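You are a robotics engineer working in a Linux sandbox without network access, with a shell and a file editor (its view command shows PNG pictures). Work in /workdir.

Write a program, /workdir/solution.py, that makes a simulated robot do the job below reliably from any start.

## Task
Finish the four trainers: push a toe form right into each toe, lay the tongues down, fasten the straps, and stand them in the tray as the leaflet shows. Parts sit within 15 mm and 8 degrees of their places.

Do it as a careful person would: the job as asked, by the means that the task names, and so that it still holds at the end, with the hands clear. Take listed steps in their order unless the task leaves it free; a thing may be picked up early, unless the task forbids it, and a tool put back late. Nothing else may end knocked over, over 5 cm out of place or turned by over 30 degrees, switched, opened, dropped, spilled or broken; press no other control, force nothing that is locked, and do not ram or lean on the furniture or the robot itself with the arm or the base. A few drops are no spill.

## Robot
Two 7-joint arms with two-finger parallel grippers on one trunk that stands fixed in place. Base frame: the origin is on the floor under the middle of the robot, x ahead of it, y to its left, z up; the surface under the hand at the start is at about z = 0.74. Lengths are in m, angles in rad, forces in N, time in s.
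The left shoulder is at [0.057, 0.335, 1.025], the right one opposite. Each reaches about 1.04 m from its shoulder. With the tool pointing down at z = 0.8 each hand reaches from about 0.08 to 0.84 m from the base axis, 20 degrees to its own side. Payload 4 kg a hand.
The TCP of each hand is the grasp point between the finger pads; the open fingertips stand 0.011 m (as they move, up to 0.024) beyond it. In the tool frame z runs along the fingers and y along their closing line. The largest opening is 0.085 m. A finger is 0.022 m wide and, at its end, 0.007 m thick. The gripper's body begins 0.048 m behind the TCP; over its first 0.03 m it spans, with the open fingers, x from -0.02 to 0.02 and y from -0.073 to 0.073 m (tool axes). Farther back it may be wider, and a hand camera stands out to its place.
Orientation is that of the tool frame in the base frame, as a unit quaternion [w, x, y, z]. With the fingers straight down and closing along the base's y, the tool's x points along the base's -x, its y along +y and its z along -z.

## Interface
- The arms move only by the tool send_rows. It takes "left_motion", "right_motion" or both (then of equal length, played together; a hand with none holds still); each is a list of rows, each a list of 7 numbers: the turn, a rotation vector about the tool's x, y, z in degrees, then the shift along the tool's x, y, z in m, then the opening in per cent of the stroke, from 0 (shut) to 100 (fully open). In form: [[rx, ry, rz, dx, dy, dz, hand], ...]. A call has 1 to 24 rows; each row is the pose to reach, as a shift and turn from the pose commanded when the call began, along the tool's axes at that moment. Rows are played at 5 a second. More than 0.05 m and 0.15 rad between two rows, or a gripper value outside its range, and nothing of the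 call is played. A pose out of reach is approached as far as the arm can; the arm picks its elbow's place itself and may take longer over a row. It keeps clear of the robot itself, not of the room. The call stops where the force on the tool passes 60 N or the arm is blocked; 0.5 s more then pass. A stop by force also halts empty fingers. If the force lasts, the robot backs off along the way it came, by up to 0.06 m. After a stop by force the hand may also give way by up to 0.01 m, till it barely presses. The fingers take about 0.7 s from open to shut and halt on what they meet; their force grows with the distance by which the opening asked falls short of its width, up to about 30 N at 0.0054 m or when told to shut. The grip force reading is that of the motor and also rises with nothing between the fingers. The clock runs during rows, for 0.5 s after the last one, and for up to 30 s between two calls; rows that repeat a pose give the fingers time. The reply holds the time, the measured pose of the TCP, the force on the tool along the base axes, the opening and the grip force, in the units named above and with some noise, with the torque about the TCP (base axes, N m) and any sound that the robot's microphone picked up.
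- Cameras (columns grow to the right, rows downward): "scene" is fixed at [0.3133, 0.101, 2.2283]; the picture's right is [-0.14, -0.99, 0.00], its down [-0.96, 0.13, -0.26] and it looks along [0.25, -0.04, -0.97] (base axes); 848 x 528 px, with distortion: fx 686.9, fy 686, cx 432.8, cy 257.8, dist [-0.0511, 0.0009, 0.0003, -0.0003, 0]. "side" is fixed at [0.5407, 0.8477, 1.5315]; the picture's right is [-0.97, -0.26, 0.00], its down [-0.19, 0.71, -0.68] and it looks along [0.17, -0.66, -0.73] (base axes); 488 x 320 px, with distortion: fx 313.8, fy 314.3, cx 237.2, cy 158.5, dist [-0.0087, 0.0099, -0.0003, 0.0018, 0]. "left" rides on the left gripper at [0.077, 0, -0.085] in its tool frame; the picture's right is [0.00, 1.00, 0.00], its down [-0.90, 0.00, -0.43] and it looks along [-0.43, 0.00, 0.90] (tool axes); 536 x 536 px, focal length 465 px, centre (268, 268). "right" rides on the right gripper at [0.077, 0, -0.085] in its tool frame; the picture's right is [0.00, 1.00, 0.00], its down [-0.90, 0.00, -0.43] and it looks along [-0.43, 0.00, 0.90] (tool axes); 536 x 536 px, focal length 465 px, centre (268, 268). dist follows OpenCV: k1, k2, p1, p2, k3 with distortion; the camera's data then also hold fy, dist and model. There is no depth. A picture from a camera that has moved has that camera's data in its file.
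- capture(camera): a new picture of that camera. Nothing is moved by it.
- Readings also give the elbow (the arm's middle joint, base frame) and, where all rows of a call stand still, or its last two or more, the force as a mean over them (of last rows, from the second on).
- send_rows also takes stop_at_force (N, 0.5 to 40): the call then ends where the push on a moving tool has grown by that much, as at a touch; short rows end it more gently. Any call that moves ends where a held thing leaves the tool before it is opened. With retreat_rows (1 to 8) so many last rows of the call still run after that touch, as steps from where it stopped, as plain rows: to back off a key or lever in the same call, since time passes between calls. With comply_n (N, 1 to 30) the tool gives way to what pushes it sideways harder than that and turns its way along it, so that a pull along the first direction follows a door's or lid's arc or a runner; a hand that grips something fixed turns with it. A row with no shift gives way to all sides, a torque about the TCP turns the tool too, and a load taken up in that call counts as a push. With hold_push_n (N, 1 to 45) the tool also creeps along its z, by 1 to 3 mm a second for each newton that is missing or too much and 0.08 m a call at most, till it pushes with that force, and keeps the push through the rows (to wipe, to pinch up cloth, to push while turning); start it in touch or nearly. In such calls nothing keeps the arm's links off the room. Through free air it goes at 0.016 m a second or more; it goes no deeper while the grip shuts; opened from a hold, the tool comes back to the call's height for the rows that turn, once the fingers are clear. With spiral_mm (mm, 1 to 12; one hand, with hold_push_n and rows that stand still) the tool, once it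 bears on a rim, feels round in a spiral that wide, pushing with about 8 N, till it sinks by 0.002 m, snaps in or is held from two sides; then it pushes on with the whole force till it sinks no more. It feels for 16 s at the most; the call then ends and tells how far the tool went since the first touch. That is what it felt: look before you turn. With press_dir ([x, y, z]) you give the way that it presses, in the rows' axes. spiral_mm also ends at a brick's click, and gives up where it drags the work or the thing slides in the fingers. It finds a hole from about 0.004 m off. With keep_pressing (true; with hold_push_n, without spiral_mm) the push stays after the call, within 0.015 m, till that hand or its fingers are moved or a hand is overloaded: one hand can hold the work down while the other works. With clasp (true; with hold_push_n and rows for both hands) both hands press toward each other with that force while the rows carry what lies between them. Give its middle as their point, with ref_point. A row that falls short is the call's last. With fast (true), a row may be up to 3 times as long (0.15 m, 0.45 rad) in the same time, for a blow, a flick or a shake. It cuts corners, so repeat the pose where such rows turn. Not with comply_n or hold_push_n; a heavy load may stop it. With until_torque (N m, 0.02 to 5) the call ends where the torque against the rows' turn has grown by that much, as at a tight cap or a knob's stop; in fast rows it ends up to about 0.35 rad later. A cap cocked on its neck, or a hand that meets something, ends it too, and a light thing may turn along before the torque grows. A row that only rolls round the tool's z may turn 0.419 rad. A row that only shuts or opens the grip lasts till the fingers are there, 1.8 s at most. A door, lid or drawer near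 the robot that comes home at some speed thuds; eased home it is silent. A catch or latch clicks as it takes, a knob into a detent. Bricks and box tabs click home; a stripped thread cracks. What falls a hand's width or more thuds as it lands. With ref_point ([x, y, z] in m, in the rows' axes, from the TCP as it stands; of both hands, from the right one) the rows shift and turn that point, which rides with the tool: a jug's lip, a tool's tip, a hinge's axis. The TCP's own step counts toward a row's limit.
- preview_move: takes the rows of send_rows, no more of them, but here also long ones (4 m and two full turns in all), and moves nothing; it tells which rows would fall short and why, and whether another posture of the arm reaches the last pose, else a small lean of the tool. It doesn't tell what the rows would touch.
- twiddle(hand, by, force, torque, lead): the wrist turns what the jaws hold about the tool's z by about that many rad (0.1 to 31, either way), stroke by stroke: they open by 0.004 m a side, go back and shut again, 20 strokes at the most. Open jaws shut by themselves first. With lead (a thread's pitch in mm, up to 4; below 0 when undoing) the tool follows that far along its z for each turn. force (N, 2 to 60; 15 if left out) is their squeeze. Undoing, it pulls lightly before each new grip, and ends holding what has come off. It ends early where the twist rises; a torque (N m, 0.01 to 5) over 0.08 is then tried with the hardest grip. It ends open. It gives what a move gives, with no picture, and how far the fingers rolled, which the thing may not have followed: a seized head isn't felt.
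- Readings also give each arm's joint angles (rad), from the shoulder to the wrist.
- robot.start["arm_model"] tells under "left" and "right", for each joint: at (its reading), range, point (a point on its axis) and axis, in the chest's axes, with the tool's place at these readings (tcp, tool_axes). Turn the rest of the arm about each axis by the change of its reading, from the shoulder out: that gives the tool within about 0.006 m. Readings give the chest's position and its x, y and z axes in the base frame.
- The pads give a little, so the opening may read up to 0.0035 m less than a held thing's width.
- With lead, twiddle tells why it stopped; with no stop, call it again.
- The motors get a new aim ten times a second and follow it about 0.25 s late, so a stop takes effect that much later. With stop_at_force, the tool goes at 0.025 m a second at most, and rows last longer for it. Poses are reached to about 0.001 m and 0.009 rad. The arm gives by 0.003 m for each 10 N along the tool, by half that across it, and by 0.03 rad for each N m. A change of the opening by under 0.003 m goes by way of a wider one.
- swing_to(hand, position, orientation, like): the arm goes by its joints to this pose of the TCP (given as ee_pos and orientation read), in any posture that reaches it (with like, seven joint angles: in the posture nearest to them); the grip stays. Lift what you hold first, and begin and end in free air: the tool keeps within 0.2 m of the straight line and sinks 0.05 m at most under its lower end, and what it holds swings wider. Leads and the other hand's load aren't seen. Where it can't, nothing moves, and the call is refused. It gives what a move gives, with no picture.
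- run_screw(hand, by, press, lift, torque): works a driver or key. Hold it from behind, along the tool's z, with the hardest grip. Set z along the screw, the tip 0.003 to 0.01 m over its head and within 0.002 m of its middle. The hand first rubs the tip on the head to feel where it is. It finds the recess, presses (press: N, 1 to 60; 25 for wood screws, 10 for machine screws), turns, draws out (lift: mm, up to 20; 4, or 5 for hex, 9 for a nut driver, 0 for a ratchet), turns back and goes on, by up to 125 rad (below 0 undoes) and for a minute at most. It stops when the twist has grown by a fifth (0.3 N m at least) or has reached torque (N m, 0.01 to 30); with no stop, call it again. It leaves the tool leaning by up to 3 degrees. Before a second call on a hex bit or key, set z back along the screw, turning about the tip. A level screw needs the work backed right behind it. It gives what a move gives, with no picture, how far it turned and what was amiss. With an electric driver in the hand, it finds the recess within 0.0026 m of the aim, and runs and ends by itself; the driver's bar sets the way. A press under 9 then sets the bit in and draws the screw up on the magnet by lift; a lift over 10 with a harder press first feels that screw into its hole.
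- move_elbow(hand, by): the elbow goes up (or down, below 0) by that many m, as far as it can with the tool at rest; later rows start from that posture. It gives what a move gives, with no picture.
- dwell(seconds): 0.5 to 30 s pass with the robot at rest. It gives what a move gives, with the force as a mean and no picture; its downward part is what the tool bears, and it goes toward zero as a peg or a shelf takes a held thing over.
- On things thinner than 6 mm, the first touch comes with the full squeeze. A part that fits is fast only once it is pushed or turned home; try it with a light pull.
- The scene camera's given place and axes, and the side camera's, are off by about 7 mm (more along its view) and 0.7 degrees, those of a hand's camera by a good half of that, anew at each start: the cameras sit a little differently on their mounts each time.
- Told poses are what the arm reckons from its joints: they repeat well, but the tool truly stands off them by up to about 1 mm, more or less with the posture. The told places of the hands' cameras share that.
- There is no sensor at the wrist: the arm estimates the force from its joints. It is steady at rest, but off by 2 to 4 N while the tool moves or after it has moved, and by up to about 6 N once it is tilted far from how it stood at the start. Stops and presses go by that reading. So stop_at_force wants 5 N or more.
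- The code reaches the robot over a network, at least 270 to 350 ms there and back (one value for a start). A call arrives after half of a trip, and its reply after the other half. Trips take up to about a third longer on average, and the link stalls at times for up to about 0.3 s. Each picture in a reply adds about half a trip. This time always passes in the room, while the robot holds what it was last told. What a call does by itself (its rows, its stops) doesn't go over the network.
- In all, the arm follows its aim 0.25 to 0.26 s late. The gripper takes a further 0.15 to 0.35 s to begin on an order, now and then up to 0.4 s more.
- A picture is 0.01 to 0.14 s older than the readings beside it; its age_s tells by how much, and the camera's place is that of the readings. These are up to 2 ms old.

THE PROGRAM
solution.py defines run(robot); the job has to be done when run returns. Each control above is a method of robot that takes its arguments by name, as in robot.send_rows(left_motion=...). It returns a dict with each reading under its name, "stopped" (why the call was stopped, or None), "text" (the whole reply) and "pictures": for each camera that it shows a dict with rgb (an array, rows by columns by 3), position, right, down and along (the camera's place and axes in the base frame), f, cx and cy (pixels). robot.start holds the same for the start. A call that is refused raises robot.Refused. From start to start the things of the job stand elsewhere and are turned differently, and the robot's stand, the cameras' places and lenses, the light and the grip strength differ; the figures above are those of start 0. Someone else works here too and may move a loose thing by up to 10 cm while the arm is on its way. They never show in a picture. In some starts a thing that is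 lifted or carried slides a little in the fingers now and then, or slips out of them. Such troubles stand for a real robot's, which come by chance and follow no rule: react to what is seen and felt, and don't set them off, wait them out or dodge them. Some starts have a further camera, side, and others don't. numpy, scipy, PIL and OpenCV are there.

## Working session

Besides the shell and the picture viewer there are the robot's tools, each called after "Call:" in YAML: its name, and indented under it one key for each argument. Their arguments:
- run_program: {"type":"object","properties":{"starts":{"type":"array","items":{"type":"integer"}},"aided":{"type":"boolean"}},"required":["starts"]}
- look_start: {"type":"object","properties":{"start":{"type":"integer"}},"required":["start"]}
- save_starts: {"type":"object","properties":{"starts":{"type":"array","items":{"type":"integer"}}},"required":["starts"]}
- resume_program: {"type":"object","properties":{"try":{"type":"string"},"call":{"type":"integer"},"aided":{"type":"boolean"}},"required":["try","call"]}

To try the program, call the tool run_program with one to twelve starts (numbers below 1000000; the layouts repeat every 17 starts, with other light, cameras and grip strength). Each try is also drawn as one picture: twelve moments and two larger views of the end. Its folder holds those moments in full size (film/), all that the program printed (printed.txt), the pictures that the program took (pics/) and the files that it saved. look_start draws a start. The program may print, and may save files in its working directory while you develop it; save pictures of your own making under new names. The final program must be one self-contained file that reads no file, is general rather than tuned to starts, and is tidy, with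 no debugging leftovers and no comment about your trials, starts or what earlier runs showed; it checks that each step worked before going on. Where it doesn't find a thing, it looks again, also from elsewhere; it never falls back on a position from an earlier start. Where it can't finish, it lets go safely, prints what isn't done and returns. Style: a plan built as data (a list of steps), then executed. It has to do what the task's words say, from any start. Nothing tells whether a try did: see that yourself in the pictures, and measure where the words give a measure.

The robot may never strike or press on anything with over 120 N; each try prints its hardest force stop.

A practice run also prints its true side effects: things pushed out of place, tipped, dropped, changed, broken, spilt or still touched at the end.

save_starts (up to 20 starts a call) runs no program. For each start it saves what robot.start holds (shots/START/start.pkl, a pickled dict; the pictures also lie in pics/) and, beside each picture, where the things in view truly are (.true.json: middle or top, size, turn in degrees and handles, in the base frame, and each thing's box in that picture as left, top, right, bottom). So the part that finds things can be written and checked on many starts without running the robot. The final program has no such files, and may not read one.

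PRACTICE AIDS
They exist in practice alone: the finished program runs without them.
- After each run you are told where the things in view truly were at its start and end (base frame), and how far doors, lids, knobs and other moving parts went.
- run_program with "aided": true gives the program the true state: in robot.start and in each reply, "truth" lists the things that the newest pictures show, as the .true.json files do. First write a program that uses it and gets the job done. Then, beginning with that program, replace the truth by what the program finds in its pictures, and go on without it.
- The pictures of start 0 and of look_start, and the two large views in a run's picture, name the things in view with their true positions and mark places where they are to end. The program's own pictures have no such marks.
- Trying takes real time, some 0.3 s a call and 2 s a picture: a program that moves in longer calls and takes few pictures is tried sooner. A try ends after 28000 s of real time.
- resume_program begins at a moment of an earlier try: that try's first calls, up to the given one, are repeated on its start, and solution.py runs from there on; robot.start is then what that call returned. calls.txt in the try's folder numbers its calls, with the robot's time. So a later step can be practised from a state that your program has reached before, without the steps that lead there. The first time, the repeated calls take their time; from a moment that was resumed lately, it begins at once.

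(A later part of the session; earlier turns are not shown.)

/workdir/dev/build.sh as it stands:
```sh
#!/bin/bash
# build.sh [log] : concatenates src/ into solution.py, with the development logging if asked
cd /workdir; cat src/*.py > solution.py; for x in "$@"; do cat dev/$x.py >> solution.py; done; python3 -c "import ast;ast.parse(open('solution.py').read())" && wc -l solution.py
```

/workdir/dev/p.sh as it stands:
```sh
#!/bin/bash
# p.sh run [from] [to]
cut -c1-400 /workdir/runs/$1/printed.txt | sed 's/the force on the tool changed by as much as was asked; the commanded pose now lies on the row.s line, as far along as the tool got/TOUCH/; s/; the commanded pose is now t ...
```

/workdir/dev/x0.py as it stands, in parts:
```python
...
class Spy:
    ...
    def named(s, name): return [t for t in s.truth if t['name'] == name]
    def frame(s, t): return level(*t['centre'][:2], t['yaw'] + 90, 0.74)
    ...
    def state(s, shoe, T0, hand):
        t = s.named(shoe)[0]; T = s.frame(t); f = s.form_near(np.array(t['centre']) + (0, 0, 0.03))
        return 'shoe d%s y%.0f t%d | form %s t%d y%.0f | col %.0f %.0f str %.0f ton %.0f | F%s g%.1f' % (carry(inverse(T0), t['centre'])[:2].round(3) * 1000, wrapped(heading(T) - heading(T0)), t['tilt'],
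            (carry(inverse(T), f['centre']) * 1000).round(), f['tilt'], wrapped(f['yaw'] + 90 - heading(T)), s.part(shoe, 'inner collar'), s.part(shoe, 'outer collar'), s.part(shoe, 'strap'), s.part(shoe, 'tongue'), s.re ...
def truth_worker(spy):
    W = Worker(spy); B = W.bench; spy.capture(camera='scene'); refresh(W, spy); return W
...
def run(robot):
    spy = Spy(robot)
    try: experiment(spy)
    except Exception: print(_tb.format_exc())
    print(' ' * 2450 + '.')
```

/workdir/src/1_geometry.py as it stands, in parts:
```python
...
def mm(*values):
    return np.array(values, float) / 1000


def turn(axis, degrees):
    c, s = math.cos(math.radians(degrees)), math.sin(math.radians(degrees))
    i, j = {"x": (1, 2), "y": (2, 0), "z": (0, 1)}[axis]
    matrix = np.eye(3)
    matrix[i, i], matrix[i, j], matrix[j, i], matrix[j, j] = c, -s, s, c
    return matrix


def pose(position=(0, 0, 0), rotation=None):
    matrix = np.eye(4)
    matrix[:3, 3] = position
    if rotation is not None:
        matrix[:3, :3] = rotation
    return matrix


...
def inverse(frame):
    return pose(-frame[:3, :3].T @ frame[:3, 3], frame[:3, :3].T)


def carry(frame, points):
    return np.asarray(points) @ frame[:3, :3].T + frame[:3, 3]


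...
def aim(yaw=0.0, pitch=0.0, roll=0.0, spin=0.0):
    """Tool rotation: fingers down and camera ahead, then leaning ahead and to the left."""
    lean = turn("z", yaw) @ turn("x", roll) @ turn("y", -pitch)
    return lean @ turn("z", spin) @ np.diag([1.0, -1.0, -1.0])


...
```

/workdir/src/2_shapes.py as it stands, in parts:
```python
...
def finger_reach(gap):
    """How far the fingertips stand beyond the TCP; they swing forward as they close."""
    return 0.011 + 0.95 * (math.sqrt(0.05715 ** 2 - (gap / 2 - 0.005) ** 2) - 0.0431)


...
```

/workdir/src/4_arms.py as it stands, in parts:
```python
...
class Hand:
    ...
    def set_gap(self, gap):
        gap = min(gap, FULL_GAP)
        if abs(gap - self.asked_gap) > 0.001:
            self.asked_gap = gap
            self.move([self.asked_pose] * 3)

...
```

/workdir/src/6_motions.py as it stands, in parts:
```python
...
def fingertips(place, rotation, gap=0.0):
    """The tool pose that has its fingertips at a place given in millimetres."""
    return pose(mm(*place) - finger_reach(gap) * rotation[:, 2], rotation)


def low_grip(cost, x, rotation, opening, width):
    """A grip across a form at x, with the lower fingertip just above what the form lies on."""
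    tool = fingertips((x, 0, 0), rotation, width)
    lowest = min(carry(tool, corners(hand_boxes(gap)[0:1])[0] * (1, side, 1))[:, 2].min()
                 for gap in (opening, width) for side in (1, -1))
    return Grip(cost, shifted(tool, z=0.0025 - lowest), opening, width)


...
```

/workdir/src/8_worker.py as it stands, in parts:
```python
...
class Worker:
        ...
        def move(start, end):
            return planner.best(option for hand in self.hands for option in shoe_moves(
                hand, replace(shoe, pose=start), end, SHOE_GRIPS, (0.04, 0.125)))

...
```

Call:
run_program:
  starts: [12]
  aided: true

```text
start 12: the program ran to its end; ended at 230 s after 89 calls; force stops 0; side effects: none; picture: runs/014_start12/film.png
truly, at the start (base frame, m): pair tray middle [0.648, 0.081, 0.752], turned -86.0 degrees; blue left trainer middle [0.633, 0.384, 0.793], turned -89.0 degrees; toe form middle [0.895, 0.481, 0.76], turned 95.0 degrees; blue right trainer middle [0.655, 0.543, 0.793], turned -81.0 degrees; toe form middle [0.843, 0.291, 0.76], turned 179.0 degrees; green left trainer middle [0.665, -0.417, 0.793], turned -62.0 degrees; toe form middle [0.877, -0.185, 0.76], turned -175.0 degrees; green right trainer middle [0.661, -0.245, 0.793], turned -91.0 degrees; toe form middle [0.851, -0.359, 0.76], turned 174.0 degrees; green right strap end middle [0.666, -0.168, 0.88], turned to 68.8 degrees (shut 0.0, open 70.0); blue left strap end middle [0.638, 0.307, 0.88], turned to 68.8 degrees (shut 0.0, open 70.0); green right inner collar middle [0.627, -0.217, 0.812], turned to -0.0 degrees (shut 0.0, open 28.0); green right strap middle [0.665, -0.186, 0.824], turned to 86.0 degrees (shut 0.0, open 88.0);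 blue left inner collar middle [0.599, 0.356, 0.812], turned to -0.0 degrees (shut 0.0, open 28.0); green right tongue middle [0.685, -0.247, 0.845], turned to 60.0 degrees (shut 0.0, open 75.0); green right outer collar middle [0.626, -0.274, 0.812], turned to -0.0 degrees (shut 0.0, open 28.0)
truly, at the end (base frame, m): pair tray middle [0.648, 0.081, 0.752], turned -86.0 degrees; blue left trainer middle [0.645, 0.383, 0.793], turned -89.0 degrees; toe form middle [0.611, 0.393, 0.814], turned 1.0 degrees; blue right trainer middle [0.655, 0.543, 0.793], turned -81.0 degrees; toe form middle [0.843, 0.291, 0.76], turned 179.0 degrees; green left trainer middle [0.665, -0.417, 0.793], turned -62.0 degrees; toe form middle [0.877, -0.185, 0.76], turned -175.0 degrees; green right trainer middle [0.661, -0.245, 0.793], turned -91.0 degrees; toe form middle [0.851, -0.359, 0.76], turned 174.0 degrees; blue left strap end middle [0.65, 0.304, 0.879], turned to 69.6 degrees (shut 0.0, open 70.0); blue left tongue middle [0.669, 0.384, 0.845], turned to 59.8 degrees (shut 0.0, open 75.0); blue left inner collar middle [0.612, 0.354, 0.812], turned to -0.0 degrees (shut 0.0, open 28.0); blue left outer collar middle [0.61, 0.411, 0.812], turned to -0.0 degrees (shut 0.0, open 28.0); blue left strap middle [0.65, 0.323, 0.824], turned to 87.0 degrees (shut 0.0, open 88.0); blue right outer collar middle [0.625, 0.508, 0.812], turned to -0.0 degrees (shut 0.0, open 28.0); blue right tongue middle [0.678, 0.546, 0.845], turned to 60.0 degrees (shut 0.0, open 75.0)
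truly, parts that move: green right strap end turns from 0 (shut) to 70 (open) degrees: 68.8 at the start, 68.8 to 68.8 on the way, 68.8 at the end; blue left strap end turns from 0 (shut) to 70 (open) degrees: 68.8 at the start, 68.8 to 69.6 on the way, 69.6 at the end; green right inner collar turns from 0 (shut) to 28 (open) degrees: -0 at the start, -0 to -0 on the way, -0 at the end; green right strap turns from 0 (shut) to 88 (open) degrees: 86 at the start, 86 to 86 on the way, 86 at the end; blue left inner collar turns from 0 (shut) to 28 (open) degrees: -0 at the start, -0 to 13.4 on the way, -0 at the end; green right tongue turns from 0 (shut) to 75 (open) degrees: 60 at the start, 60 to 60 on the way, 60 at the end; green right outer collar turns from 0 (shut) to 28 (open) degrees: -0 at the start, -0 to -0 on the way, -0 at the end; blue left strap turns from 0 (shut) to 88 (open) degrees: 86 at the start, 86 to 87 on the way, 87 at the end
 -0 -0 str 87 ton 60 | F[-0.8, -3.7, -1.7] g0.0
                                                                                                                                                                                                                                                                                                                                                                                                                                                                                                                                                                                                                                                                                                                                                                                                                                                                                                                                                                                                                                                                                                                                                                                                                                                                                                                                                                                                                                       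                                                                                                                                                                                                                                                                                                                                                                                                                                                                                                                                                                                                                                                                                                                                                                                                                                                                                                                                                                                                                                                                                                           .
```

```bash
cd /workdir && dev/p.sh $(ls runs | tail -1)
```

```text
dip 58 -24 38
  65 shoe d[ 0. -0.] y0 t0 | form [-30.  -0. 119.] t58 y-1 | col 10 4 str 86 ton 60 | F[-1.8, -1.3, -0.4] g52.0
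  57 shoe d[ 0. -0.] y0 t0 | form [-26.  -1. 111.] t58 y-1 | col 13 8 str 86 ton 60 | F[-1.8, -1.7, 0.4] g52.0
  50 shoe d[ 0. -0.] y1 t0 | form [-21.  -0. 104.] t58 y-2 | col 13 8 str 86 ton 60 | F[-0.7, -3.0, 0.5] g52.0
  44 shoe d[ 0. -0.] y1 t0 | form [-18.  -0.  99.] t58 y-2 | col 13 8 str 86 ton 60 | F[-0.3, -2.8, -0.4] g52.0
  38 shoe d[ 0. -0.] y1 t0 | form [-14.  -1.  92.] t58 y-2 | col 13 9 str 86 ton 60 | F[-0.8, -3.2, 0.1] g52.0
  open shoe d[ 0. -0.] y1 t0 | form [-14.   0.  92.] t58 y-1 | col 11 11 str 86 ton 60 | F[-1.0, -3.5, -0.7] g64.3
  away shoe d[ 0. -0.] y1 t0 | form [-14.   0.  92.] t58 y-1 | col 11 11 str 86 ton 60 | F[-0.7, -3.0, -1.8] g64.3
  out shoe d[-1.  0.] y1 t0 | form [-54.  -0. 159.] t57 y-1 | col -0 -0 str 86 ton 60 | F[-0.9, -3.1, -1.4] g40.5
dip 54 -22 40
  65 shoe d[0. 0.] y0 t0 | form [-24.  -0. 124.] t54 y1 | col 0 -0 str 86 ton 60 | F[-2.9, -1.9, 0.4] g56.4
  57 shoe d[0. 0.] y0 t0 | form [-19.  -0. 116.] t53 y1 | col 8 5 str 86 ton 60 | F[-2.3, -1.1, 0.9] g56.4
  50 shoe d[0. 0.] y0 t0 | form [-14.   0. 109.] t53 y1 | col 10 6 str 86 ton 60 | F[-2.3, -1.4, 0.0] g56.4
  44 shoe d[-0. -1.] y0 t0 | form [-10.   1. 104.] t53 y1 | col 9 8 str 86 ton 60 | F[-4.1, -1.5, 1.6] g56.1
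  40 shoe d[ 5. -1.] y0 t0 | form [-14.   0. 101.] t46 y0 | col 10 9 str 86 ton 60 | F[-5.1, -3.7, 2.6] g55.8
  open shoe d[ 6. -1.] y0 t0 | form [-14.   0. 100.] t46 y0 | col 10 9 str 86 ton 60 | F[-1.7, -3.9, -0.7] g63.9
  away shoe d[ 6. -1.] y0 t0 | form [-14.   0. 100.] t46 y0 | col 10 9 str 86 ton 60 | F[-0.7, -2.0, -1.0] g63.9
  out shoe d[ 5. -1.] y0 t0 | form [-69.   0. 157.] t46 y0 | col -0 -0 str 87 ton 60 | F[-0.1, -1.2, -1.0] g41.1
dip 50 -20 42
  65 shoe d[0. 0.] y0 t0 | form [-24.  -0. 122.] t50 y0 | col 1 -0 str 87 ton 60 | F[-1.6, 0.2, 0.2] g56.8
  57 shoe d[0. 0.] y0 t0 | form [-17.  -0. 114.] t48 y0 | col 9 4 str 87 ton 60 | F[-2.8, 0.5, 0.2] g56.4
  50 shoe d[ 1. -1.] y0 t0 | form [-12.   0. 108.] t48 y0 | col 9 8 str 87 ton 60 | F[-4.4, -2.7, 0.5] g56.4
  44 shoe d[ 8. -1.] y-1 t0 | form [-15.   1. 102.] t44 y1 | col 10 8 str 87 ton 60 | F[-4.0, -0.8, 1.2] g56.1
  42 shoe d[ 9. -1.] y-1 t0 | form [-15.   1. 101.] t43 y1 | col 11 9 str 87 ton 60 | F[-4.3, -1.1, 2.5] g56.1
  open shoe d[10. -0.] y-1 t0 | form [-16.   0. 101.] t43 y1 | col 11 9 str 87 ton 60 | F[-2.7, -0.7, -0.1] g64.3
  away shoe d[10. -0.] y-1 t0 | form [-16.   0. 101.] t43 y1 | col 11 9 str 87 ton 60 | F[-1.3, -1.7, -0.4] g64.3
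  out shoe d[ 9. -0.] y-1 t0 | form [-74.  -1. 156.] t43 y1 | col -0 -0 str 87 ton 60 | F[-1.9, -1.7, 0.8] g41.5
dip 62 -20 36
  65 shoe d[0. 0.] y0 t0 | form [-22.  -1. 123.] t61 y0 | col 4 0 str 87 ton 60 | F[-1.5, -2.3, 1.1] g53.7
  57 shoe d[0. 0.] y0 t0 | form [-18.   0. 114.] t61 y0 | col 9 8 str 87 ton 60 | F[-1.1, -3.5, -0.4] g53.7
  50 shoe d[0. 0.] y0 t0 | form [-14.  -1. 108.] t61 y0 | col 10 8 str 87 ton 60 | F[-2.3, -3.9, -0.6] g53.7
  44 shoe d[0. 0.] y0 t0 | form [-11.  -1. 102.] t61 y0 | col 11 7 str 87 ton 60 | F[-2.0, -3.8, -1.6] g53.7
  36 shoe d[0. 0.] y0 t0 | form [-7.  0. 93.] t61 y0 | col 10 9 str 87 ton 60 | F[-1.9, -2.8, -1.2] g53.7
  open shoe d[0. 0.] y0 t0 | form [-7.  0. 93.] t61 y0 | col 10 9 str 87 ton 60 | F[-1.5, -2.6, -1.5] g63.9
  away shoe d[0. 0.] y0 t0 | form [-7.  0. 93.] t61 y0 | col 10 9 str 87 ton 60 | F[-2.0, -2.4, -1.7] g63.9
   #89 STOP stopped in row 14 (left hand): the held thing left the tool; the comma
  out shoe d[-1.  0.] y0 t0 | form [-34.  11.  74.] t80 y90 | col -0 -0 str 87 ton 60 | F[-0.8, -3.7, -1.7] g0.0
                                                                                                                                                                                                        
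```

```bash
cd /workdir && sed -n 14,36p runs/014_start12/calls.txt | tr '\n' ';'
cat > dev/x1.py <<'EOF'
def experiment(spy):
    W = truth_worker(spy); hand = W.hands[0]
    name = 'blue left trainer'; T0 = spy.frame(spy.named(name)[0]); print(spy.state(name, T0, hand))
    hand.set_gap(0.008)
    hold = fingertips((-65, 0, 9), aim(0, 45), 0.008)
    def nose_at(x, z, dip): return T0 @ pose(mm(x, 0, z), turn("y", dip)) @ pose(mm(-57.5, 0, 0)) @ hold
    way = np.array([(-4, 40, 58), (3, 27, 58), (17, 26, 46), (32, 25, 36)], float)
    hand.move([nose_at(*way[0])], 0.005)
    for a, b in zip(way, way[1:]):
        for p in np.linspace(a, b, 4)[1:]:
            hand.move([nose_at(*p)], 0.005, touch=12)
            print(p, (carry(inverse(T0) @ hand.pose, (0, 0, finger_reach(0.008))) * 1000).round(), spy.state(name, T0, hand))
    hand.set_gap(0)
    for p in [(-76, 100), (-76, 85), (-76, 70), (-70, 58), (-60, 52), (-50, 50), (-40, 50), (-30, 50), (-20, 50), (-10, 50), (0, 50)]:
        hand.move([T0 @ fingertips((p[0], 0, p[1]), aim())], 0.005, touch=12); print(p, spy.state(name, T0, hand))
EOF
dev/build.sh x0 x1
```

```text
14 49.8 s send_rows;15 51.8 s send_rows;16 53.8 s send_rows;17 63.2 s swing_to;18 63.6 s capture;19 67.1 s send_rows;20 69.2 s send_rows;21 71.7 s send_rows;22 75.8 s send_rows;23 78.6 s send_rows;24 79.9 s send_rows;25 81.2 s send_rows;26 82.4 s send_rows;27 83.8 s send_rows;28 85.7 s send_rows;29 87.9 s send_rows;30 90.8 s send_rows;31 92.9 s send_rows;32 96.6 s send_rows;33 102.3 s send_rows;34 104.2 s send_rows;35 106.0 s send_rows;36 107.9 s send_rows;1754 solution.py
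```

Call:
resume_program:
  try: "014_start12"
  call: 29
  aided: true

```text
start 12: the program ran to its end; ended at 124 s after 24 calls; force stops 0; side effects: fin navy l form is still touched; picture: runs/015_start12/film.png
truly, at the start (base frame, m): pair tray middle [0.648, 0.081, 0.752], turned -86.0 degrees; blue left trainer middle [0.633, 0.384, 0.793], turned -89.0 degrees; toe form middle [0.895, 0.481, 0.76], turned 95.0 degrees; blue right trainer middle [0.655, 0.543, 0.793], turned -81.0 degrees; toe form middle [0.843, 0.291, 0.76], turned 179.0 degrees; green left trainer middle [0.665, -0.417, 0.793], turned -62.0 degrees; toe form middle [0.877, -0.185, 0.76], turned -175.0 degrees; green right trainer middle [0.661, -0.245, 0.793], turned -91.0 degrees; toe form middle [0.851, -0.359, 0.76], turned 174.0 degrees; green right strap end middle [0.666, -0.168, 0.88], turned to 68.8 degrees (shut 0.0, open 70.0); blue left strap end middle [0.638, 0.307, 0.88], turned to 68.8 degrees (shut 0.0, open 70.0); green right inner collar middle [0.627, -0.217, 0.812], turned to -0.0 degrees (shut 0.0, open 28.0); green right strap middle [0.665, -0.186, 0.824], turned to 86.0 degrees (shut 0.0, open 88.0); blue left inner collar middle [0.599, 0.356, 0.812], turned to -0.0 degrees (shut 0.0, open 28.0); green right tongue middle [0.685, -0.247, 0.845], turned to 60.0 degrees (shut 0.0, open 75.0); green right outer collar middle [0.626, -0.274, 0.812], turned to -0.0 degrees (shut 0.0, open 28.0)
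truly, at the end (base frame, m): pair tray middle [0.648, 0.081, 0.752], turned -86.0 degrees; blue left trainer middle [0.657, 0.388, 0.793], turned -88.0 degrees; toe form middle [0.658, 0.389, 0.813], turned -87.0 degrees; blue right trainer middle [0.655, 0.543, 0.793], turned -81.0 degrees; toe form middle [0.843, 0.291, 0.76], turned 179.0 degrees; green left trainer middle [0.665, -0.417, 0.793], turned -62.0 degrees; toe form middle [0.877, -0.185, 0.76], turned -175.0 degrees; green right trainer middle [0.661, -0.245, 0.793], turned -91.0 degrees; toe form middle [0.851, -0.359, 0.76], turned 174.0 degrees; blue left inner collar middle [0.623, 0.357, 0.813], turned to 8.6 degrees (shut 0.0, open 28.0); blue left outer collar middle [0.621, 0.418, 0.813], turned to 8.7 degrees (shut 0.0, open 28.0); blue left strap middle [0.662, 0.329, 0.824], turned to 86.4 degrees (shut 0.0, open 88.0); blue left tongue middle [0.69, 0.39, 0.845], turned to 75.0 degrees (shut 0.0, open 75.0); blue left strap end middle [0.663, 0.31, 0.879], turned to 69.1 degrees (shut 0.0, open 70.0); blue right outer collar middle [0.625, 0.508, 0.812], turned to -0.0 degrees (shut 0.0, open 28.0); blue right tongue middle [0.678, 0.546, 0.845], turned to 60.0 degrees (shut 0.0, open 75.0)
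truly, parts that move: green right strap end turns from 0 (shut) to 70 (open) degrees: 68.8 at the start, 68.8 to 68.8 on the way, 68.8 at the end; blue left strap end turns from 0 (shut) to 70 (open) degrees: 68.8 at the start, 68.8 to 69.1 on the way, 69.1 at the end; green right inner collar turns from 0 (shut) to 28 (open) degrees: -0 at the start, -0 to -0 on the way, -0 at the end; green right strap turns from 0 (shut) to 88 (open) degrees: 86 at the start, 86 to 86 on the way, 86 at the end; blue left inner collar turns from 0 (shut) to 28 (open) degrees: -0 at the start, -0 to 13.4 on the way, 8.6 at the end; green right tongue turns from 0 (shut) to 75 (open) degrees: 60 at the start, 60 to 60 on the way, 60 at the end; green right outer collar turns from 0 (shut) to 28 (open) degrees: -0 at the start, -0 to -0 on the way, -0 at the end; blue left strap turns from 0 (shut) to 88 (open) degrees: 86 at the start, 86 to 86.4 on the way, 86.4 at the end
col 9 9 str 86 ton 75 | F[-2.4, -2.7, 1.3] g0.0
                                                                                                                                                                                                                                                                                                                                                                                                                                                                                                                                                                                                                                                                                                                                                                                                                                                                                                                                                                                                                                                                                                                                                                                                                                                                                                                                                                                                                                  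                                                                                                                                                                                                                                                                                                                                                                                                                                                                                                                                                                                                                                                                                                                                                                                                                                                                                                                                                                                                                                                                                                                .
```

```bash
cd /workdir && dev/p.sh $(ls runs | tail -1)
```

```text
shoe d[ 0. -0.] y0 t0 | form [-14.   0.  92.] t58 y-1 | col 11 11 str 86 ton 60 | F[-0.7, -3.0, -1.8] g64.3
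[-1.7 35.7 58. ] [-59.  -0. 144.] shoe d[ 0. -0.] y0 t0 | form [-15.   2.  94.] t45 y1 | col 11 11 str 86 ton 60 | F[-1.5, -3.6, 0.2] g8.2
[ 0.7 31.3 58. ] [-57.  -1. 140.] shoe d[ 0. -0.] y0 t0 | form [-12.   2.  92.] t49 y4 | col 10 10 str 86 ton 60 | F[-1.3, -3.3, 0.1] g8.2
[ 3. 27. 58.] [-54.  -1. 136.] shoe d[ 0. -0.] y0 t0 | form [-7.  6. 83.] t75 y17 | col 7 7 str 86 ton 60 | F[-0.4, -2.0, 0.6] g8.2
[ 7.7 26.7 54. ] [-58.  -1. 131.] shoe d[ 0. -0.] y0 t0 | form [-7.  6. 83.] t75 y17 | col 7 7 str 86 ton 60 | F[-1.2, -1.7, -0.6] g8.2
[12.3 26.3 50. ] [-60.  -1. 126.] shoe d[ 0. -0.] y0 t0 | form [-7.  6. 83.] t75 y17 | col 7 7 str 86 ton 60 | F[-1.6, -2.7, -1.3] g8.2
[17. 26. 46.] [-62.  -0. 120.] shoe d[ 0. -0.] y0 t0 | form [-7.  6. 83.] t75 y17 | col 7 7 str 86 ton 60 | F[-1.1, -2.4, 1.1] g8.2
[22.  25.7 42.7] [-62.  -0. 116.] shoe d[ 0. -0.] y0 t0 | form [-7.  6. 83.] t75 y17 | col 7 7 str 86 ton 60 | F[-0.9, -1.4, -0.3] g8.2
[27.  25.3 39.3] [-63.  -1. 110.] shoe d[ 0. -0.] y0 t0 | form [-7.  6. 83.] t75 y17 | col 7 7 str 86 ton 60 | F[-0.3, -1.2, -0.3] g8.2
[32. 25. 36.] [-62.  -1. 104.] shoe d[ 0. -0.] y0 t0 | form [-7.  6. 83.] t75 y17 | col 7 7 str 86 ton 60 | F[-0.1, -2.1, -0.8] g8.2
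(-76, 100) shoe d[ 0. -0.] y0 t0 | form [-7.  6. 83.] t75 y17 | col 7 7 str 86 ton 60 | F[-0.7, -2.9, -0.6] g0.0
(-76, 85) shoe d[ 0. -0.] y0 t0 | form [-7.  6. 83.] t75 y17 | col 7 7 str 86 ton 60 | F[-1.2, -2.1, -0.1] g0.0
(-76, 70) shoe d[-1.  0.] y0 t0 | form [-6.  6. 83.] t75 y17 | col 7 7 str 86 ton 60 | F[-1.5, -2.1, 0.2] g0.0
(-70, 58) shoe d[-1.  0.] y0 t0 | form [-6.  6. 83.] t75 y17 | col 7 7 str 86 ton 60 | F[-1.9, -1.8, 0.7] g0.0
(-60, 52) shoe d[-1.  0.] y0 t0 | form [-5.  6. 83.] t76 y15 | col 7 8 str 86 ton 60 | F[-2.4, -1.1, 1.2] g0.0
(-50, 50) shoe d[-1.  0.] y0 t0 | form [ 0.  4. 82.] t82 y9 | col 7 10 str 86 ton 60 | F[-2.4, -2.1, 0.5] g0.0
(-40, 50) shoe d[-1.  0.] y0 t0 | form [ 1.  4. 82.] t86 y9 | col 8 10 str 86 ton 60 | F[-2.0, -2.6, 0.0] g0.0
(-30, 50) shoe d[-1.  0.] y0 t0 | form [ 3.  2. 78.] t96 y3 | col 8 9 str 86 ton 64 | F[-1.6, -3.1, -0.7] g0.0
(-20, 50) shoe d[5. 1.] y0 t0 | form [ 1.  1. 75.] t106 y1 | col 9 9 str 86 ton 75 | F[-2.9, -4.6, 0.0] g0.0
(-10, 50) shoe d[14.  2.] y0 t0 | form [ 2.  1. 74.] t106 y1 | col 9 9 str 86 ton 75 | F[-2.9, -3.8, 0.9] g0.0
(0, 50) shoe d[24.  3.] y0 t0 | form [ 1.  1. 73.] t106 y1 | col 9 9 str 86 ton 75 | F[-2.4, -2.7, 1.3] g0.0
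                                                                                                                                                                                                        
```

```bash
cd /workdir && sed -i "s/print(' ' \* 2450 + '.')/print('\\\\n' * 2490)/" dev/x0.py && tail -2 dev/x0.py
cat > dev/x1.py <<'EOF'
def experiment(spy):
    W = truth_worker(spy); hand = W.hands[0]
    name = 'blue left trainer'; T0 = spy.frame(spy.named(name)[0]); print(spy.state(name, T0, hand))
    hold = low_grip(0, -40, aim(0, 45), 0.06, 0.037).tool
    def nose_at(x, z, dip): return T0 @ pose(mm(x, 0, z), turn("y", dip)) @ pose(mm(-57.5, 0, 0)) @ hold
    way = np.array([(0, 33, 58), (4, 27, 57), (18, 26, 46), (32, 25, 36), (38, 25, 33)], float)
    hand.move([nose_at(*way[0])], 0.008); hand.set_gap(0); print(spy.state(name, T0, hand))
    for a, b in zip(way, way[1:]):
        for p in np.linspace(a, b, 3)[1:]:
            hand.move([nose_at(*p)], 0.005, touch=12)
            print(p, (carry(inverse(T0) @ hand.pose, (0, 0, finger_reach(0.037))) * 1000).round(), spy.state(name, T0, hand))
    hand.set_gap(0.045); print('open', spy.state(name, T0, hand))
    hand.move([hand.asked_pose @ pose((0, 0, -0.04))], 0.008); print('away', spy.state(name, T0, hand))
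    hand.set_gap(0)
    for p in [(-78, 120), (-78, 100), (-78, 85), (-78, 70), (-76, 55), (-60, 50), (-50, 50), (-40, 50), (-30, 50), (-20, 50), (-10, 50), (0, 50)]:
        hand.move([T0 @ fingertips((p[0], 0, p[1]), aim())], 0.005, touch=12); print(p, spy.state(name, T0, hand))
EOF
dev/build.sh x0 x1
```

```text
    except Exception: print(_tb.format_exc())
    print('\n' * 2490)
1755 solution.py
```

Call:
resume_program:
  try: "014_start12"
  call: 29
  aided: true

```text
start 12: the program ran to its end; ended at 128 s after 26 calls; force stops 0; side effects: fin navy l form is still touched; picture: runs/016_start12/film.png
truly, at the start (base frame, m): pair tray middle [0.648, 0.081, 0.752], turned -86.0 degrees; blue left trainer middle [0.633, 0.384, 0.793], turned -89.0 degrees; toe form middle [0.895, 0.481, 0.76], turned 95.0 degrees; blue right trainer middle [0.655, 0.543, 0.793], turned -81.0 degrees; toe form middle [0.843, 0.291, 0.76], turned 179.0 degrees; green left trainer middle [0.665, -0.417, 0.793], turned -62.0 degrees; toe form middle [0.877, -0.185, 0.76], turned -175.0 degrees; green right trainer middle [0.661, -0.245, 0.793], turned -91.0 degrees; toe form middle [0.851, -0.359, 0.76], turned 174.0 degrees; green right strap end middle [0.666, -0.168, 0.88], turned to 68.8 degrees (shut 0.0, open 70.0); blue left strap end middle [0.638, 0.307, 0.88], turned to 68.8 degrees (shut 0.0, open 70.0); green right inner collar middle [0.627, -0.217, 0.812], turned to -0.0 degrees (shut 0.0, open 28.0); green right strap middle [0.665, -0.186, 0.824], turned to 86.0 degrees (shut 0.0, open 88.0); blue left inner collar middle [0.599, 0.356, 0.812], turned to -0.0 degrees (shut 0.0, open 28.0); green right tongue middle [0.685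, -0.247, 0.845], turned to 60.0 degrees (shut 0.0, open 75.0); green right outer collar middle [0.626, -0.274, 0.812], turned to -0.0 degrees (shut 0.0, open 28.0)
truly, at the end (base frame, m): pair tray middle [0.648, 0.081, 0.752], turned -86.0 degrees; blue left trainer middle [0.65, 0.385, 0.793], turned -89.0 degrees; toe form middle [0.701, 0.384, 0.783], turned -87.0 degrees; blue right trainer middle [0.655, 0.543, 0.793], turned -81.0 degrees; toe form middle [0.843, 0.291, 0.76], turned 179.0 degrees; green left trainer middle [0.665, -0.417, 0.793], turned -62.0 degrees; toe form middle [0.877, -0.185, 0.76], turned -175.0 degrees; green right trainer middle [0.661, -0.245, 0.793], turned -91.0 degrees; toe form middle [0.851, -0.359, 0.76], turned 174.0 degrees; blue left inner collar middle [0.616, 0.357, 0.812], turned to -0.0 degrees (shut 0.0, open 28.0); blue left outer collar middle [0.615, 0.414, 0.812], turned to -0.0 degrees (shut 0.0, open 28.0); blue left tongue middle [0.674, 0.386, 0.845], turned to 59.9 degrees (shut 0.0, open 75.0); blue left strap middle [0.654, 0.325, 0.824], turned to 87.5 degrees (shut 0.0, open 88.0); blue left strap end middle [0.655, 0.305, 0.878], turned to 70.0 degrees (shut 0.0, open 70.0); blue right outer collar middle [0.625, 0.508, 0.812], turned to -0.0 degrees (shut 0.0, open 28.0); blue right tongue middle [0.678, 0.546, 0.845], turned to 60.0 degrees (shut 0.0, open 75.0)
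truly, parts that move: green right strap end turns from 0 (shut) to 70 (open) degrees: 68.8 at the start, 68.8 to 68.8 on the way, 68.8 at the end; blue left strap end turns from 0 (shut) to 70 (open) degrees: 68.8 at the start, 68.8 to 70 on the way, 70 at the end; green right inner collar turns from 0 (shut) to 28 (open) degrees: -0 at the start, -0 to -0 on the way, -0 at the end; green right strap turns from 0 (shut) to 88 (open) degrees: 86 at the start, 86 to 86 on the way, 86 at the end; blue left inner collar turns from 0 (shut) to 28 (open) degrees: -0 at the start, -0 to 13.3 on the way, -0 at the end; green right tongue turns from 0 (shut) to 75 (open) degrees: 60 at the start, 60 to 60 on the way, 60 at the end; green right outer collar turns from 0 (shut) to 28 (open) degrees: -0 at the start, -0 to -0 on the way, -0 at the end; blue left tongue turns from 0 (shut) to 75 (open) degrees: 60 at the start, 59.9 to 60 on the way, 59.9 at the end
.8] g0.0
```

```bash
cd /workdir && dev/p.sh $(ls runs | tail -1) | grep .
```

```text
shoe d[ 0. -0.] y0 t0 | form [-14.   0.  92.] t58 y-1 | col 11 11 str 86 ton 60 | F[-0.7, -3.0, -1.8] g64.3
shoe d[ 0. -0.] y0 t0 | form [-13.   0.  90.] t57 y0 | col 13 9 str 86 ton 60 | F[-0.8, -1.4, -0.3] g34.3
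[ 2.  30.  57.5] [-42.  -0. 118.] shoe d[ 0. -0.] y0 t0 | form [-11.   0.  87.] t57 y0 | col 13 9 str 86 ton 60 | F[-1.1, -2.0, 0.3] g34.3
[ 4. 27. 57.] [-40.  -1. 115.] shoe d[ 0. -0.] y0 t0 | form [-10.  -1.  83.] t57 y0 | col 12 7 str 86 ton 60 | F[-1.5, -2.4, 0.6] g34.3
[11.  26.5 51.5] [-42.  -1. 109.] shoe d[-1.  0.] y0 t0 | form [-7. -1. 81.] t51 y0 | col 10 3 str 86 ton 60 | F[0.2, -2.5, 0.6] g34.3
[18. 26. 46.] [-42.  -1. 104.] shoe d[-1.  0.] y0 t0 | form [-5. -1. 79.] t45 y0 | col 10 2 str 86 ton 60 | F[0.6, -0.5, 2.4] g34.3
[25.  25.5 41. ] [-42.  -1.  97.] shoe d[-1.  0.] y0 t0 | form [-2. -1. 76.] t41 y0 | col 8 1 str 86 ton 60 | F[1.1, 0.7, 1.7] g34.3
[32. 25. 36.] [-41.  -1.  91.] shoe d[-1. -1.] y0 t0 | form [ 0.  1. 73.] t36 y0 | col 3 -0 str 86 ton 60 | F[0.0, -1.6, 1.6] g34.3
[35.  25.  34.5] [-41.  -1.  89.] shoe d[-1. -1.] y0 t0 | form [ 1.  1. 71.] t34 y0 | col 0 -0 str 86 ton 60 | F[-0.7, -2.1, 2.4] g34.3
[38. 25. 33.] [-39.  -0.  87.] shoe d[-0. -1.] y0 t0 | form [ 2.  1. 70.] t34 y0 | col -0 -0 str 86 ton 60 | F[-0.5, -1.5, 1.1] g34.0
open shoe d[-0. -1.] y0 t0 | form [-8.  6. 50.] t16 y2 | col -0 -0 str 86 ton 60 | F[-0.6, -1.2, 1.0] g45.6
away shoe d[-0. -1.] y0 t0 | form [-8.  6. 50.] t16 y2 | col -0 -0 str 86 ton 60 | F[-1.2, -1.3, 0.0] g45.6
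(-78, 120) shoe d[-0. -1.] y0 t0 | form [-8.  6. 50.] t16 y2 | col -0 -0 str 86 ton 60 | F[-1.1, -2.1, -0.6] g0.0
(-78, 100) shoe d[-0. -1.] y0 t0 | form [-8.  6. 50.] t16 y2 | col -0 -0 str 86 ton 60 | F[-2.5, -2.0, 0.1] g0.0
(-78, 85) shoe d[-0. -1.] y0 t0 | form [-8.  6. 50.] t16 y2 | col -0 -0 str 86 ton 60 | F[-1.4, -2.0, 1.3] g0.0
(-78, 70) shoe d[-0. -1.] y0 t0 | form [-8.  6. 49.] t16 y2 | col -0 -0 str 86 ton 60 | F[-2.3, -2.1, 0.4] g0.0
(-76, 55) shoe d[-0. -1.] y0 t0 | form [-8.  6. 49.] t16 y2 | col -0 -0 str 86 ton 60 | F[-2.0, -2.4, -0.2] g0.0
(-60, 50) shoe d[ 1. -1.] y0 t0 | form [ 7.  6. 45.] t9 y9 | col -0 -0 str 86 ton 60 | F[-2.7, -2.6, 0.3] g0.0
(-50, 50) shoe d[ 1. -1.] y0 t0 | form [17.  4. 42.] t2 y5 | col -0 -0 str 86 ton 60 | F[-2.7, -3.6, -0.7] g0.0
(-40, 50) shoe d[ 1. -1.] y0 t0 | form [27.  4. 42.] t1 y4 | col -0 -0 str 86 ton 60 | F[-2.7, -2.8, 0.7] g0.0
(-30, 50) shoe d[ 1. -1.] y0 t0 | form [37.  5. 43.] t0 y4 | col -0 -0 str 86 ton 60 | F[-2.2, -1.3, 0.5] g0.0
(-20, 50) shoe d[ 2. -1.] y0 t0 | form [47.  0. 43.] t1 y3 | col -0 -0 str 86 ton 60 | F[-2.3, -1.5, -0.7] g0.0
(-10, 50) shoe d[ 8. -0.] y-1 t0 | form [50. -1. 43.] t1 y3 | col -0 -0 str 87 ton 60 | F[-3.2, -2.2, -0.6] g0.0
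(0, 50) shoe d[17.  0.] y-1 t0 | form [51. -2. 43.] t1 y2 | col -0 -0 str 88 ton 60 | F[-2.0, -2.3, -0.8] g0.0
```

```bash
cd /workdir && wc -l src/*.py && cat src/1_geometry.py src/2_shapes.py
```

```text
  136 src/1_geometry.py
  132 src/2_shapes.py
  384 src/3_vision.py
  164 src/4_arms.py
  162 src/5_planner.py
  199 src/6_motions.py
   78 src/7_bench.py
  391 src/8_worker.py
   49 src/9_plan.py
 1695 total
"""Finish four trainers: toe forms in, tongues down, straps fastened, then into the tray.

The hand cameras find the things by fitting their known shapes to the pictures. Each motion is
chosen from a family of tool poses that is checked for reach and for room, and each step of the
plan is checked by sight before the next one begins.

Poses are 4x4 matrices in metres, angles are in degrees. A thing's own frame has its origin under
its middle, x toward its toe or nose and z up; shapes are given in that frame in millimetres.
"""
import heapq
import itertools
import math
from dataclasses import dataclass, replace
from functools import lru_cache, partial

import cv2
import numpy as np
from scipy.optimize import least_squares
from scipy.spatial import cKDTree
from scipy.spatial.transform import Rotation

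HANDS = ("left", "right")
TABLE_Z = 0.74
FULL_GAP = 0.085


class Setback(Exception):
    """Something did not work; the step it belongs to may be tried again."""


# ---------------------------------------------------------------------------------- geometry

def mm(*values):
    return np.array(values, float) / 1000


def turn(axis, degrees):
    c, s = math.cos(math.radians(degrees)), math.sin(math.radians(degrees))
    i, j = {"x": (1, 2), "y": (2, 0), "z": (0, 1)}[axis]
    matrix = np.eye(3)
    matrix[i, i], matrix[i, j], matrix[j, i], matrix[j, j] = c, -s, s, c
    return matrix


def pose(position=(0, 0, 0), rotation=None):
    matrix = np.eye(4)
    matrix[:3, 3] = position
    if rotation is not None:
        matrix[:3, :3] = rotation
    return matrix


def level(x, y, yaw, z=0.0):
    return pose((x, y, z), turn("z", yaw))


def heading(frame):
    return math.degrees(math.atan2(frame[1, 0], frame[0, 0]))


def wrapped(degrees):
    return (degrees + 180) % 360 - 180


def inverse(frame):
    return pose(-frame[:3, :3].T @ frame[:3, 3], frame[:3, :3].T)


def carry(frame, points):
    return np.asarray(points) @ frame[:3, :3].T + frame[:3, 3]


def shifted(frame, x=0.0, y=0.0, z=0.0):
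    return pose((x, y, z)) @ frame


def apart(a, b):
    """Level distance and difference of heading between two poses."""
    return math.dist(a[:2, 3], b[:2, 3]), abs(wrapped(heading(a) - heading(b)))


def aim(yaw=0.0, pitch=0.0, roll=0.0, spin=0.0):
    """Tool rotation: fingers down and camera ahead, then leaning ahead and to the left."""
    lean = turn("z", yaw) @ turn("x", roll) @ turn("y", -pitch)
    return lean @ turn("z", spin) @ np.diag([1.0, -1.0, -1.0])


def subdivided(start, goals, step, degrees=7.5):
    """Poses after start that lead through the goals in steps no larger than those given."""
    poses = []
    for goal in goals:
        shift = goal[:3, 3] - start[:3, 3]
        twist = Rotation.from_matrix(start[:3, :3].T @ goal[:3, :3]).as_rotvec()
        count = max(1, math.ceil(np.linalg.norm(shift) / step),
                    math.ceil(math.degrees(np.linalg.norm(twist)) / degrees))
        shares = np.arange(1, count + 1)[:, None] / count
        turns = Rotation.from_rotvec(shares * twist).as_matrix()
        poses += [pose(start[:3, 3] + share * shift, start[:3, :3] @ part)
                  for share, part in zip(shares, turns)]
        start = goal
    return poses


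def ring(half, z=None):
    """Closed outline in metres from its left half in millimetres."""
    left = np.array([row if z is None else (*row, z) for row in half], float) / 1000
    return np.vstack([left, left[::-1] * (1, -1, 1)])


def resampled(line, count):
    run = np.r_[0, np.cumsum(np.linalg.norm(np.diff(line, axis=0), axis=1))]
    marks = np.linspace(0, run[-1], count)
    return np.column_stack([np.interp(marks, run, column) for column in line.T])


def skin(*lines, spacing=0.008):
    """Points on the surface that spans the given lines."""
    length = max(np.linalg.norm(np.diff(line, axis=0), axis=1).sum() for line in lines)
    lines = [resampled(line, math.ceil(length / spacing) + 1) for line in lines]
    points = [lines[0]]
    for lower, upper in zip(lines, lines[1:]):
        points += [np.linspace(a, b, math.ceil(math.dist(a, b) / spacing) + 1)[1:]
                   for a, b in zip(lower, upper)]
    return np.vstack(points)


def corners(boxes):
    """Corner points of boxes given as rows (x0, x1, y0, y1, z0, z1)."""
    picks = list(itertools.product((0, 1), (2, 3), (4, 5)))
    return np.asarray(boxes)[:, picks]


def ramp(value, low, high):
    return np.clip((value - low) / (high - low), 0, 1)


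# ------------------------------------------------------------------------------------ shapes

SOLE = [(-113, 0), (-110, 15), (-100, 29), (-85, 37), (-65, 38), (-40, 38), (-10, 40), (20, 42),
        (50, 43), (80, 38), (100, 30), (114, 17), (121, 0)]
UPPER = [(-103, 0), (-98, 16), (-80, 28), (-50, 34), (-20, 38), (20, 39), (50, 38), (80, 32),
         (100, 22), (113, 0)]
COLLAR = [(-113, 0, 102), (-109, 11, 101), (-97, 19, 96), (-80, 23, 86), (-60, 28, 81),
          (-45, 31, 85), (-30, 33, 88), (-10, 33, 81), (10, 30, 73), (24, 17, 69), (30, 0, 68)]
OPENING = [(-104, 0, 102), (-100, 9, 99), (-80, 15, 86), (-60, 19, 81), (-45, 22, 85),
           (-30, 25, 88), (-10, 26, 80), (5, 22, 73), (18, 14, 68), (24, 0, 66)]
INSOLE = [(-100, 0), (-98, 16), (-80, 26), (-50, 27), (-20, 28), (20, 33), (100, 30)]
TOE_MESH = [(68, 0, 57), (66, 11, 56), (58, 20, 56), (50, 26, 54), (70, 25, 51), (90, 19, 49),
            (102, 10, 48), (106, 0, 48)]
TONGUE = [(0, 0, 0), (-8, 22, 3), (-11, 27, 30), (-10, 27, 50), (-7, 16, 66), (-3, 0, 73)]
STRAP_OPEN = [(38, 62), (54, 80), (65, 111), (84, 130), (85, 150), (70, 173)]
STRAP_SHUT = [(39, 62), (34, 80), (20, 92), (0, 96), (-20, 92), (-34, 80), (-40, 60)]
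FORM_SECTIONS = [(-57.5, 15.3, 39.2), (-45, 21.1, 38.8), (-30, 25.4, 37.7), (-15, 29.3, 36),
                 (0, 30.1, 33.5), (15, 29.8, 30.4), (30, 27.9, 26.8), (42, 23.3, 22.5),
                 (50, 17.5, 17.5), (55, 10.1, 10.4), (57.5, 5.1, 1.3)]
FORM_ARCHES = [np.array([mm(x, width * math.cos(t), height * abs(math.sin(t)) ** 1.22)
                         for t in np.linspace(0, math.pi, 11)])
               for x, width, height in FORM_SECTIONS]
TRAY_HALF = mm(131, 212)
TRAY_HEIGHT = 0.024
TRAY_FLOOR = 0.005
BAY_WIDTH = 0.104


def disc(x, z, radius):
    angles = np.linspace(0, 2 * math.pi, 12, endpoint=False)
    return np.array([mm(x + radius * math.cos(t), radius * math.sin(t), z) for t in angles])


def rectangle(half_x, half_y, z):
    return np.array([(-half_x, -half_y, z), (half_x, -half_y, z), (half_x, half_y, z),
                     (-half_x, half_y, z), (-half_x, -half_y, z)])


def tongue_outline(down):
    return carry(pose(mm(31, 0, 68), turn("y", -60 if down else 0)), ring(TONGUE))


def strap_edges(side, shut):
    bends = STRAP_SHUT if shut else STRAP_OPEN
    return [np.array([mm(x, side * y, z) for y, z in bends]) for x in (-8, 14)]


@lru_cache(maxsize=None)
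def shoe_surface(side, tongue_down, strapped):
    tongue = tongue_outline(tongue_down)
    half = len(tongue) // 2
    return np.vstack([skin(ring(SOLE, 3), ring(SOLE, 27), ring(UPPER, 45), ring(COLLAR)),
                      skin(tongue[:half], tongue[[0, half]], tongue[half:][::-1]),
                      skin(*strap_edges(side, strapped))])


@dataclass(eq=False)
class Thing:
    pose: np.ndarray

    def cloud(self):
        return carry(self.pose, self.surface)

    def __str__(self):
        return type(self).__name__.lower()


@dataclass(eq=False)
class Shoe(Thing):
    colour: str
    side: int  # where the strap is hinged: +1 (its left) on a right shoe, -1 on a left shoe
    filled: bool = False
    tongue_down: bool = False
    strapped: bool = False

    @property
    def surface(self):
        return shoe_surface(self.side, self.tongue_down, self.strapped)

    def __str__(self):
        return f"{self.colour} {'right' if self.side > 0 else 'left'} trainer"


class Form(Thing):
    surface = skin(*FORM_ARCHES)


class Tray(Thing):
    """Its x runs along the bays, away from the wall that is labelled for the heels."""

    surface = np.vstack(
        [skin(rectangle(*TRAY_HALF, 0.008), rectangle(*TRAY_HALF, TRAY_HEIGHT),
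              rectangle(*(TRAY_HALF - 0.004), TRAY_HEIGHT))]
        + [skin(np.array([(x, k * BAY_WIDTH, 0.012) for x in (-TRAY_HALF[0], TRAY_HALF[0])]))
           for k in (-1, 0, 1)])

    def bay(self, number):
        """Middle of a bay's floor, counted from the left as seen from the heel side."""
        return self.pose @ pose((0, (1.5 - number) * BAY_WIDTH, TRAY_FLOOR))

    def holds(self, point):
        return bool(np.all(np.abs(carry(inverse(self.pose), point)[:2]) < TRAY_HALF))


class Leaflet(Thing):
    """A card folded like a tent; its origin is the middle of its front edge."""

    edges = [mm((x, -210, z), (x, 210, z)) for x, z in ((0, 0), (170, 235), (220, 0))]
    surface = skin(*edges, spacing=0.012)


def finger_reach(gap):
    """How far the fingertips stand beyond the TCP; they swing forward as they close."""
    return 0.011 + 0.95 * (math.sqrt(0.05715 ** 2 - (gap / 2 - 0.005) ** 2) - 0.0431)


def hand_boxes(gap):
    """The half y > 0 of the hand as boxes in the tool frame, from the fingertip to the wrist."""
    h, tip, wide = 500 * gap, 1000 * finger_reach(gap), gap / FULL_GAP
    return mm((-11, 11, h, h + 8, tip - 10, tip),
              (-11, 11, h, h + 14, tip - 40, tip - 10),
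              (-14, 14, h, h + 22, tip - 46, tip - 38),
              (-20, 20, h, h + 31, tip - 60, tip - 45),
              (-20, 20, 0, 46 + 27 * wide, tip - 75, tip - 60),
              (-20, 20, 0, 62 + 11 * wide, -95, tip - 75),
              (-38, 38, 0, 42, -165, -65),
              (30, 100, 0, 24, -120, -80),
              (-60, -30, 0, 20, -120, -84),
              (40, 95, 0, 45, -168, -140),
              (-48, 48, 0, 48, -350, -140))
```

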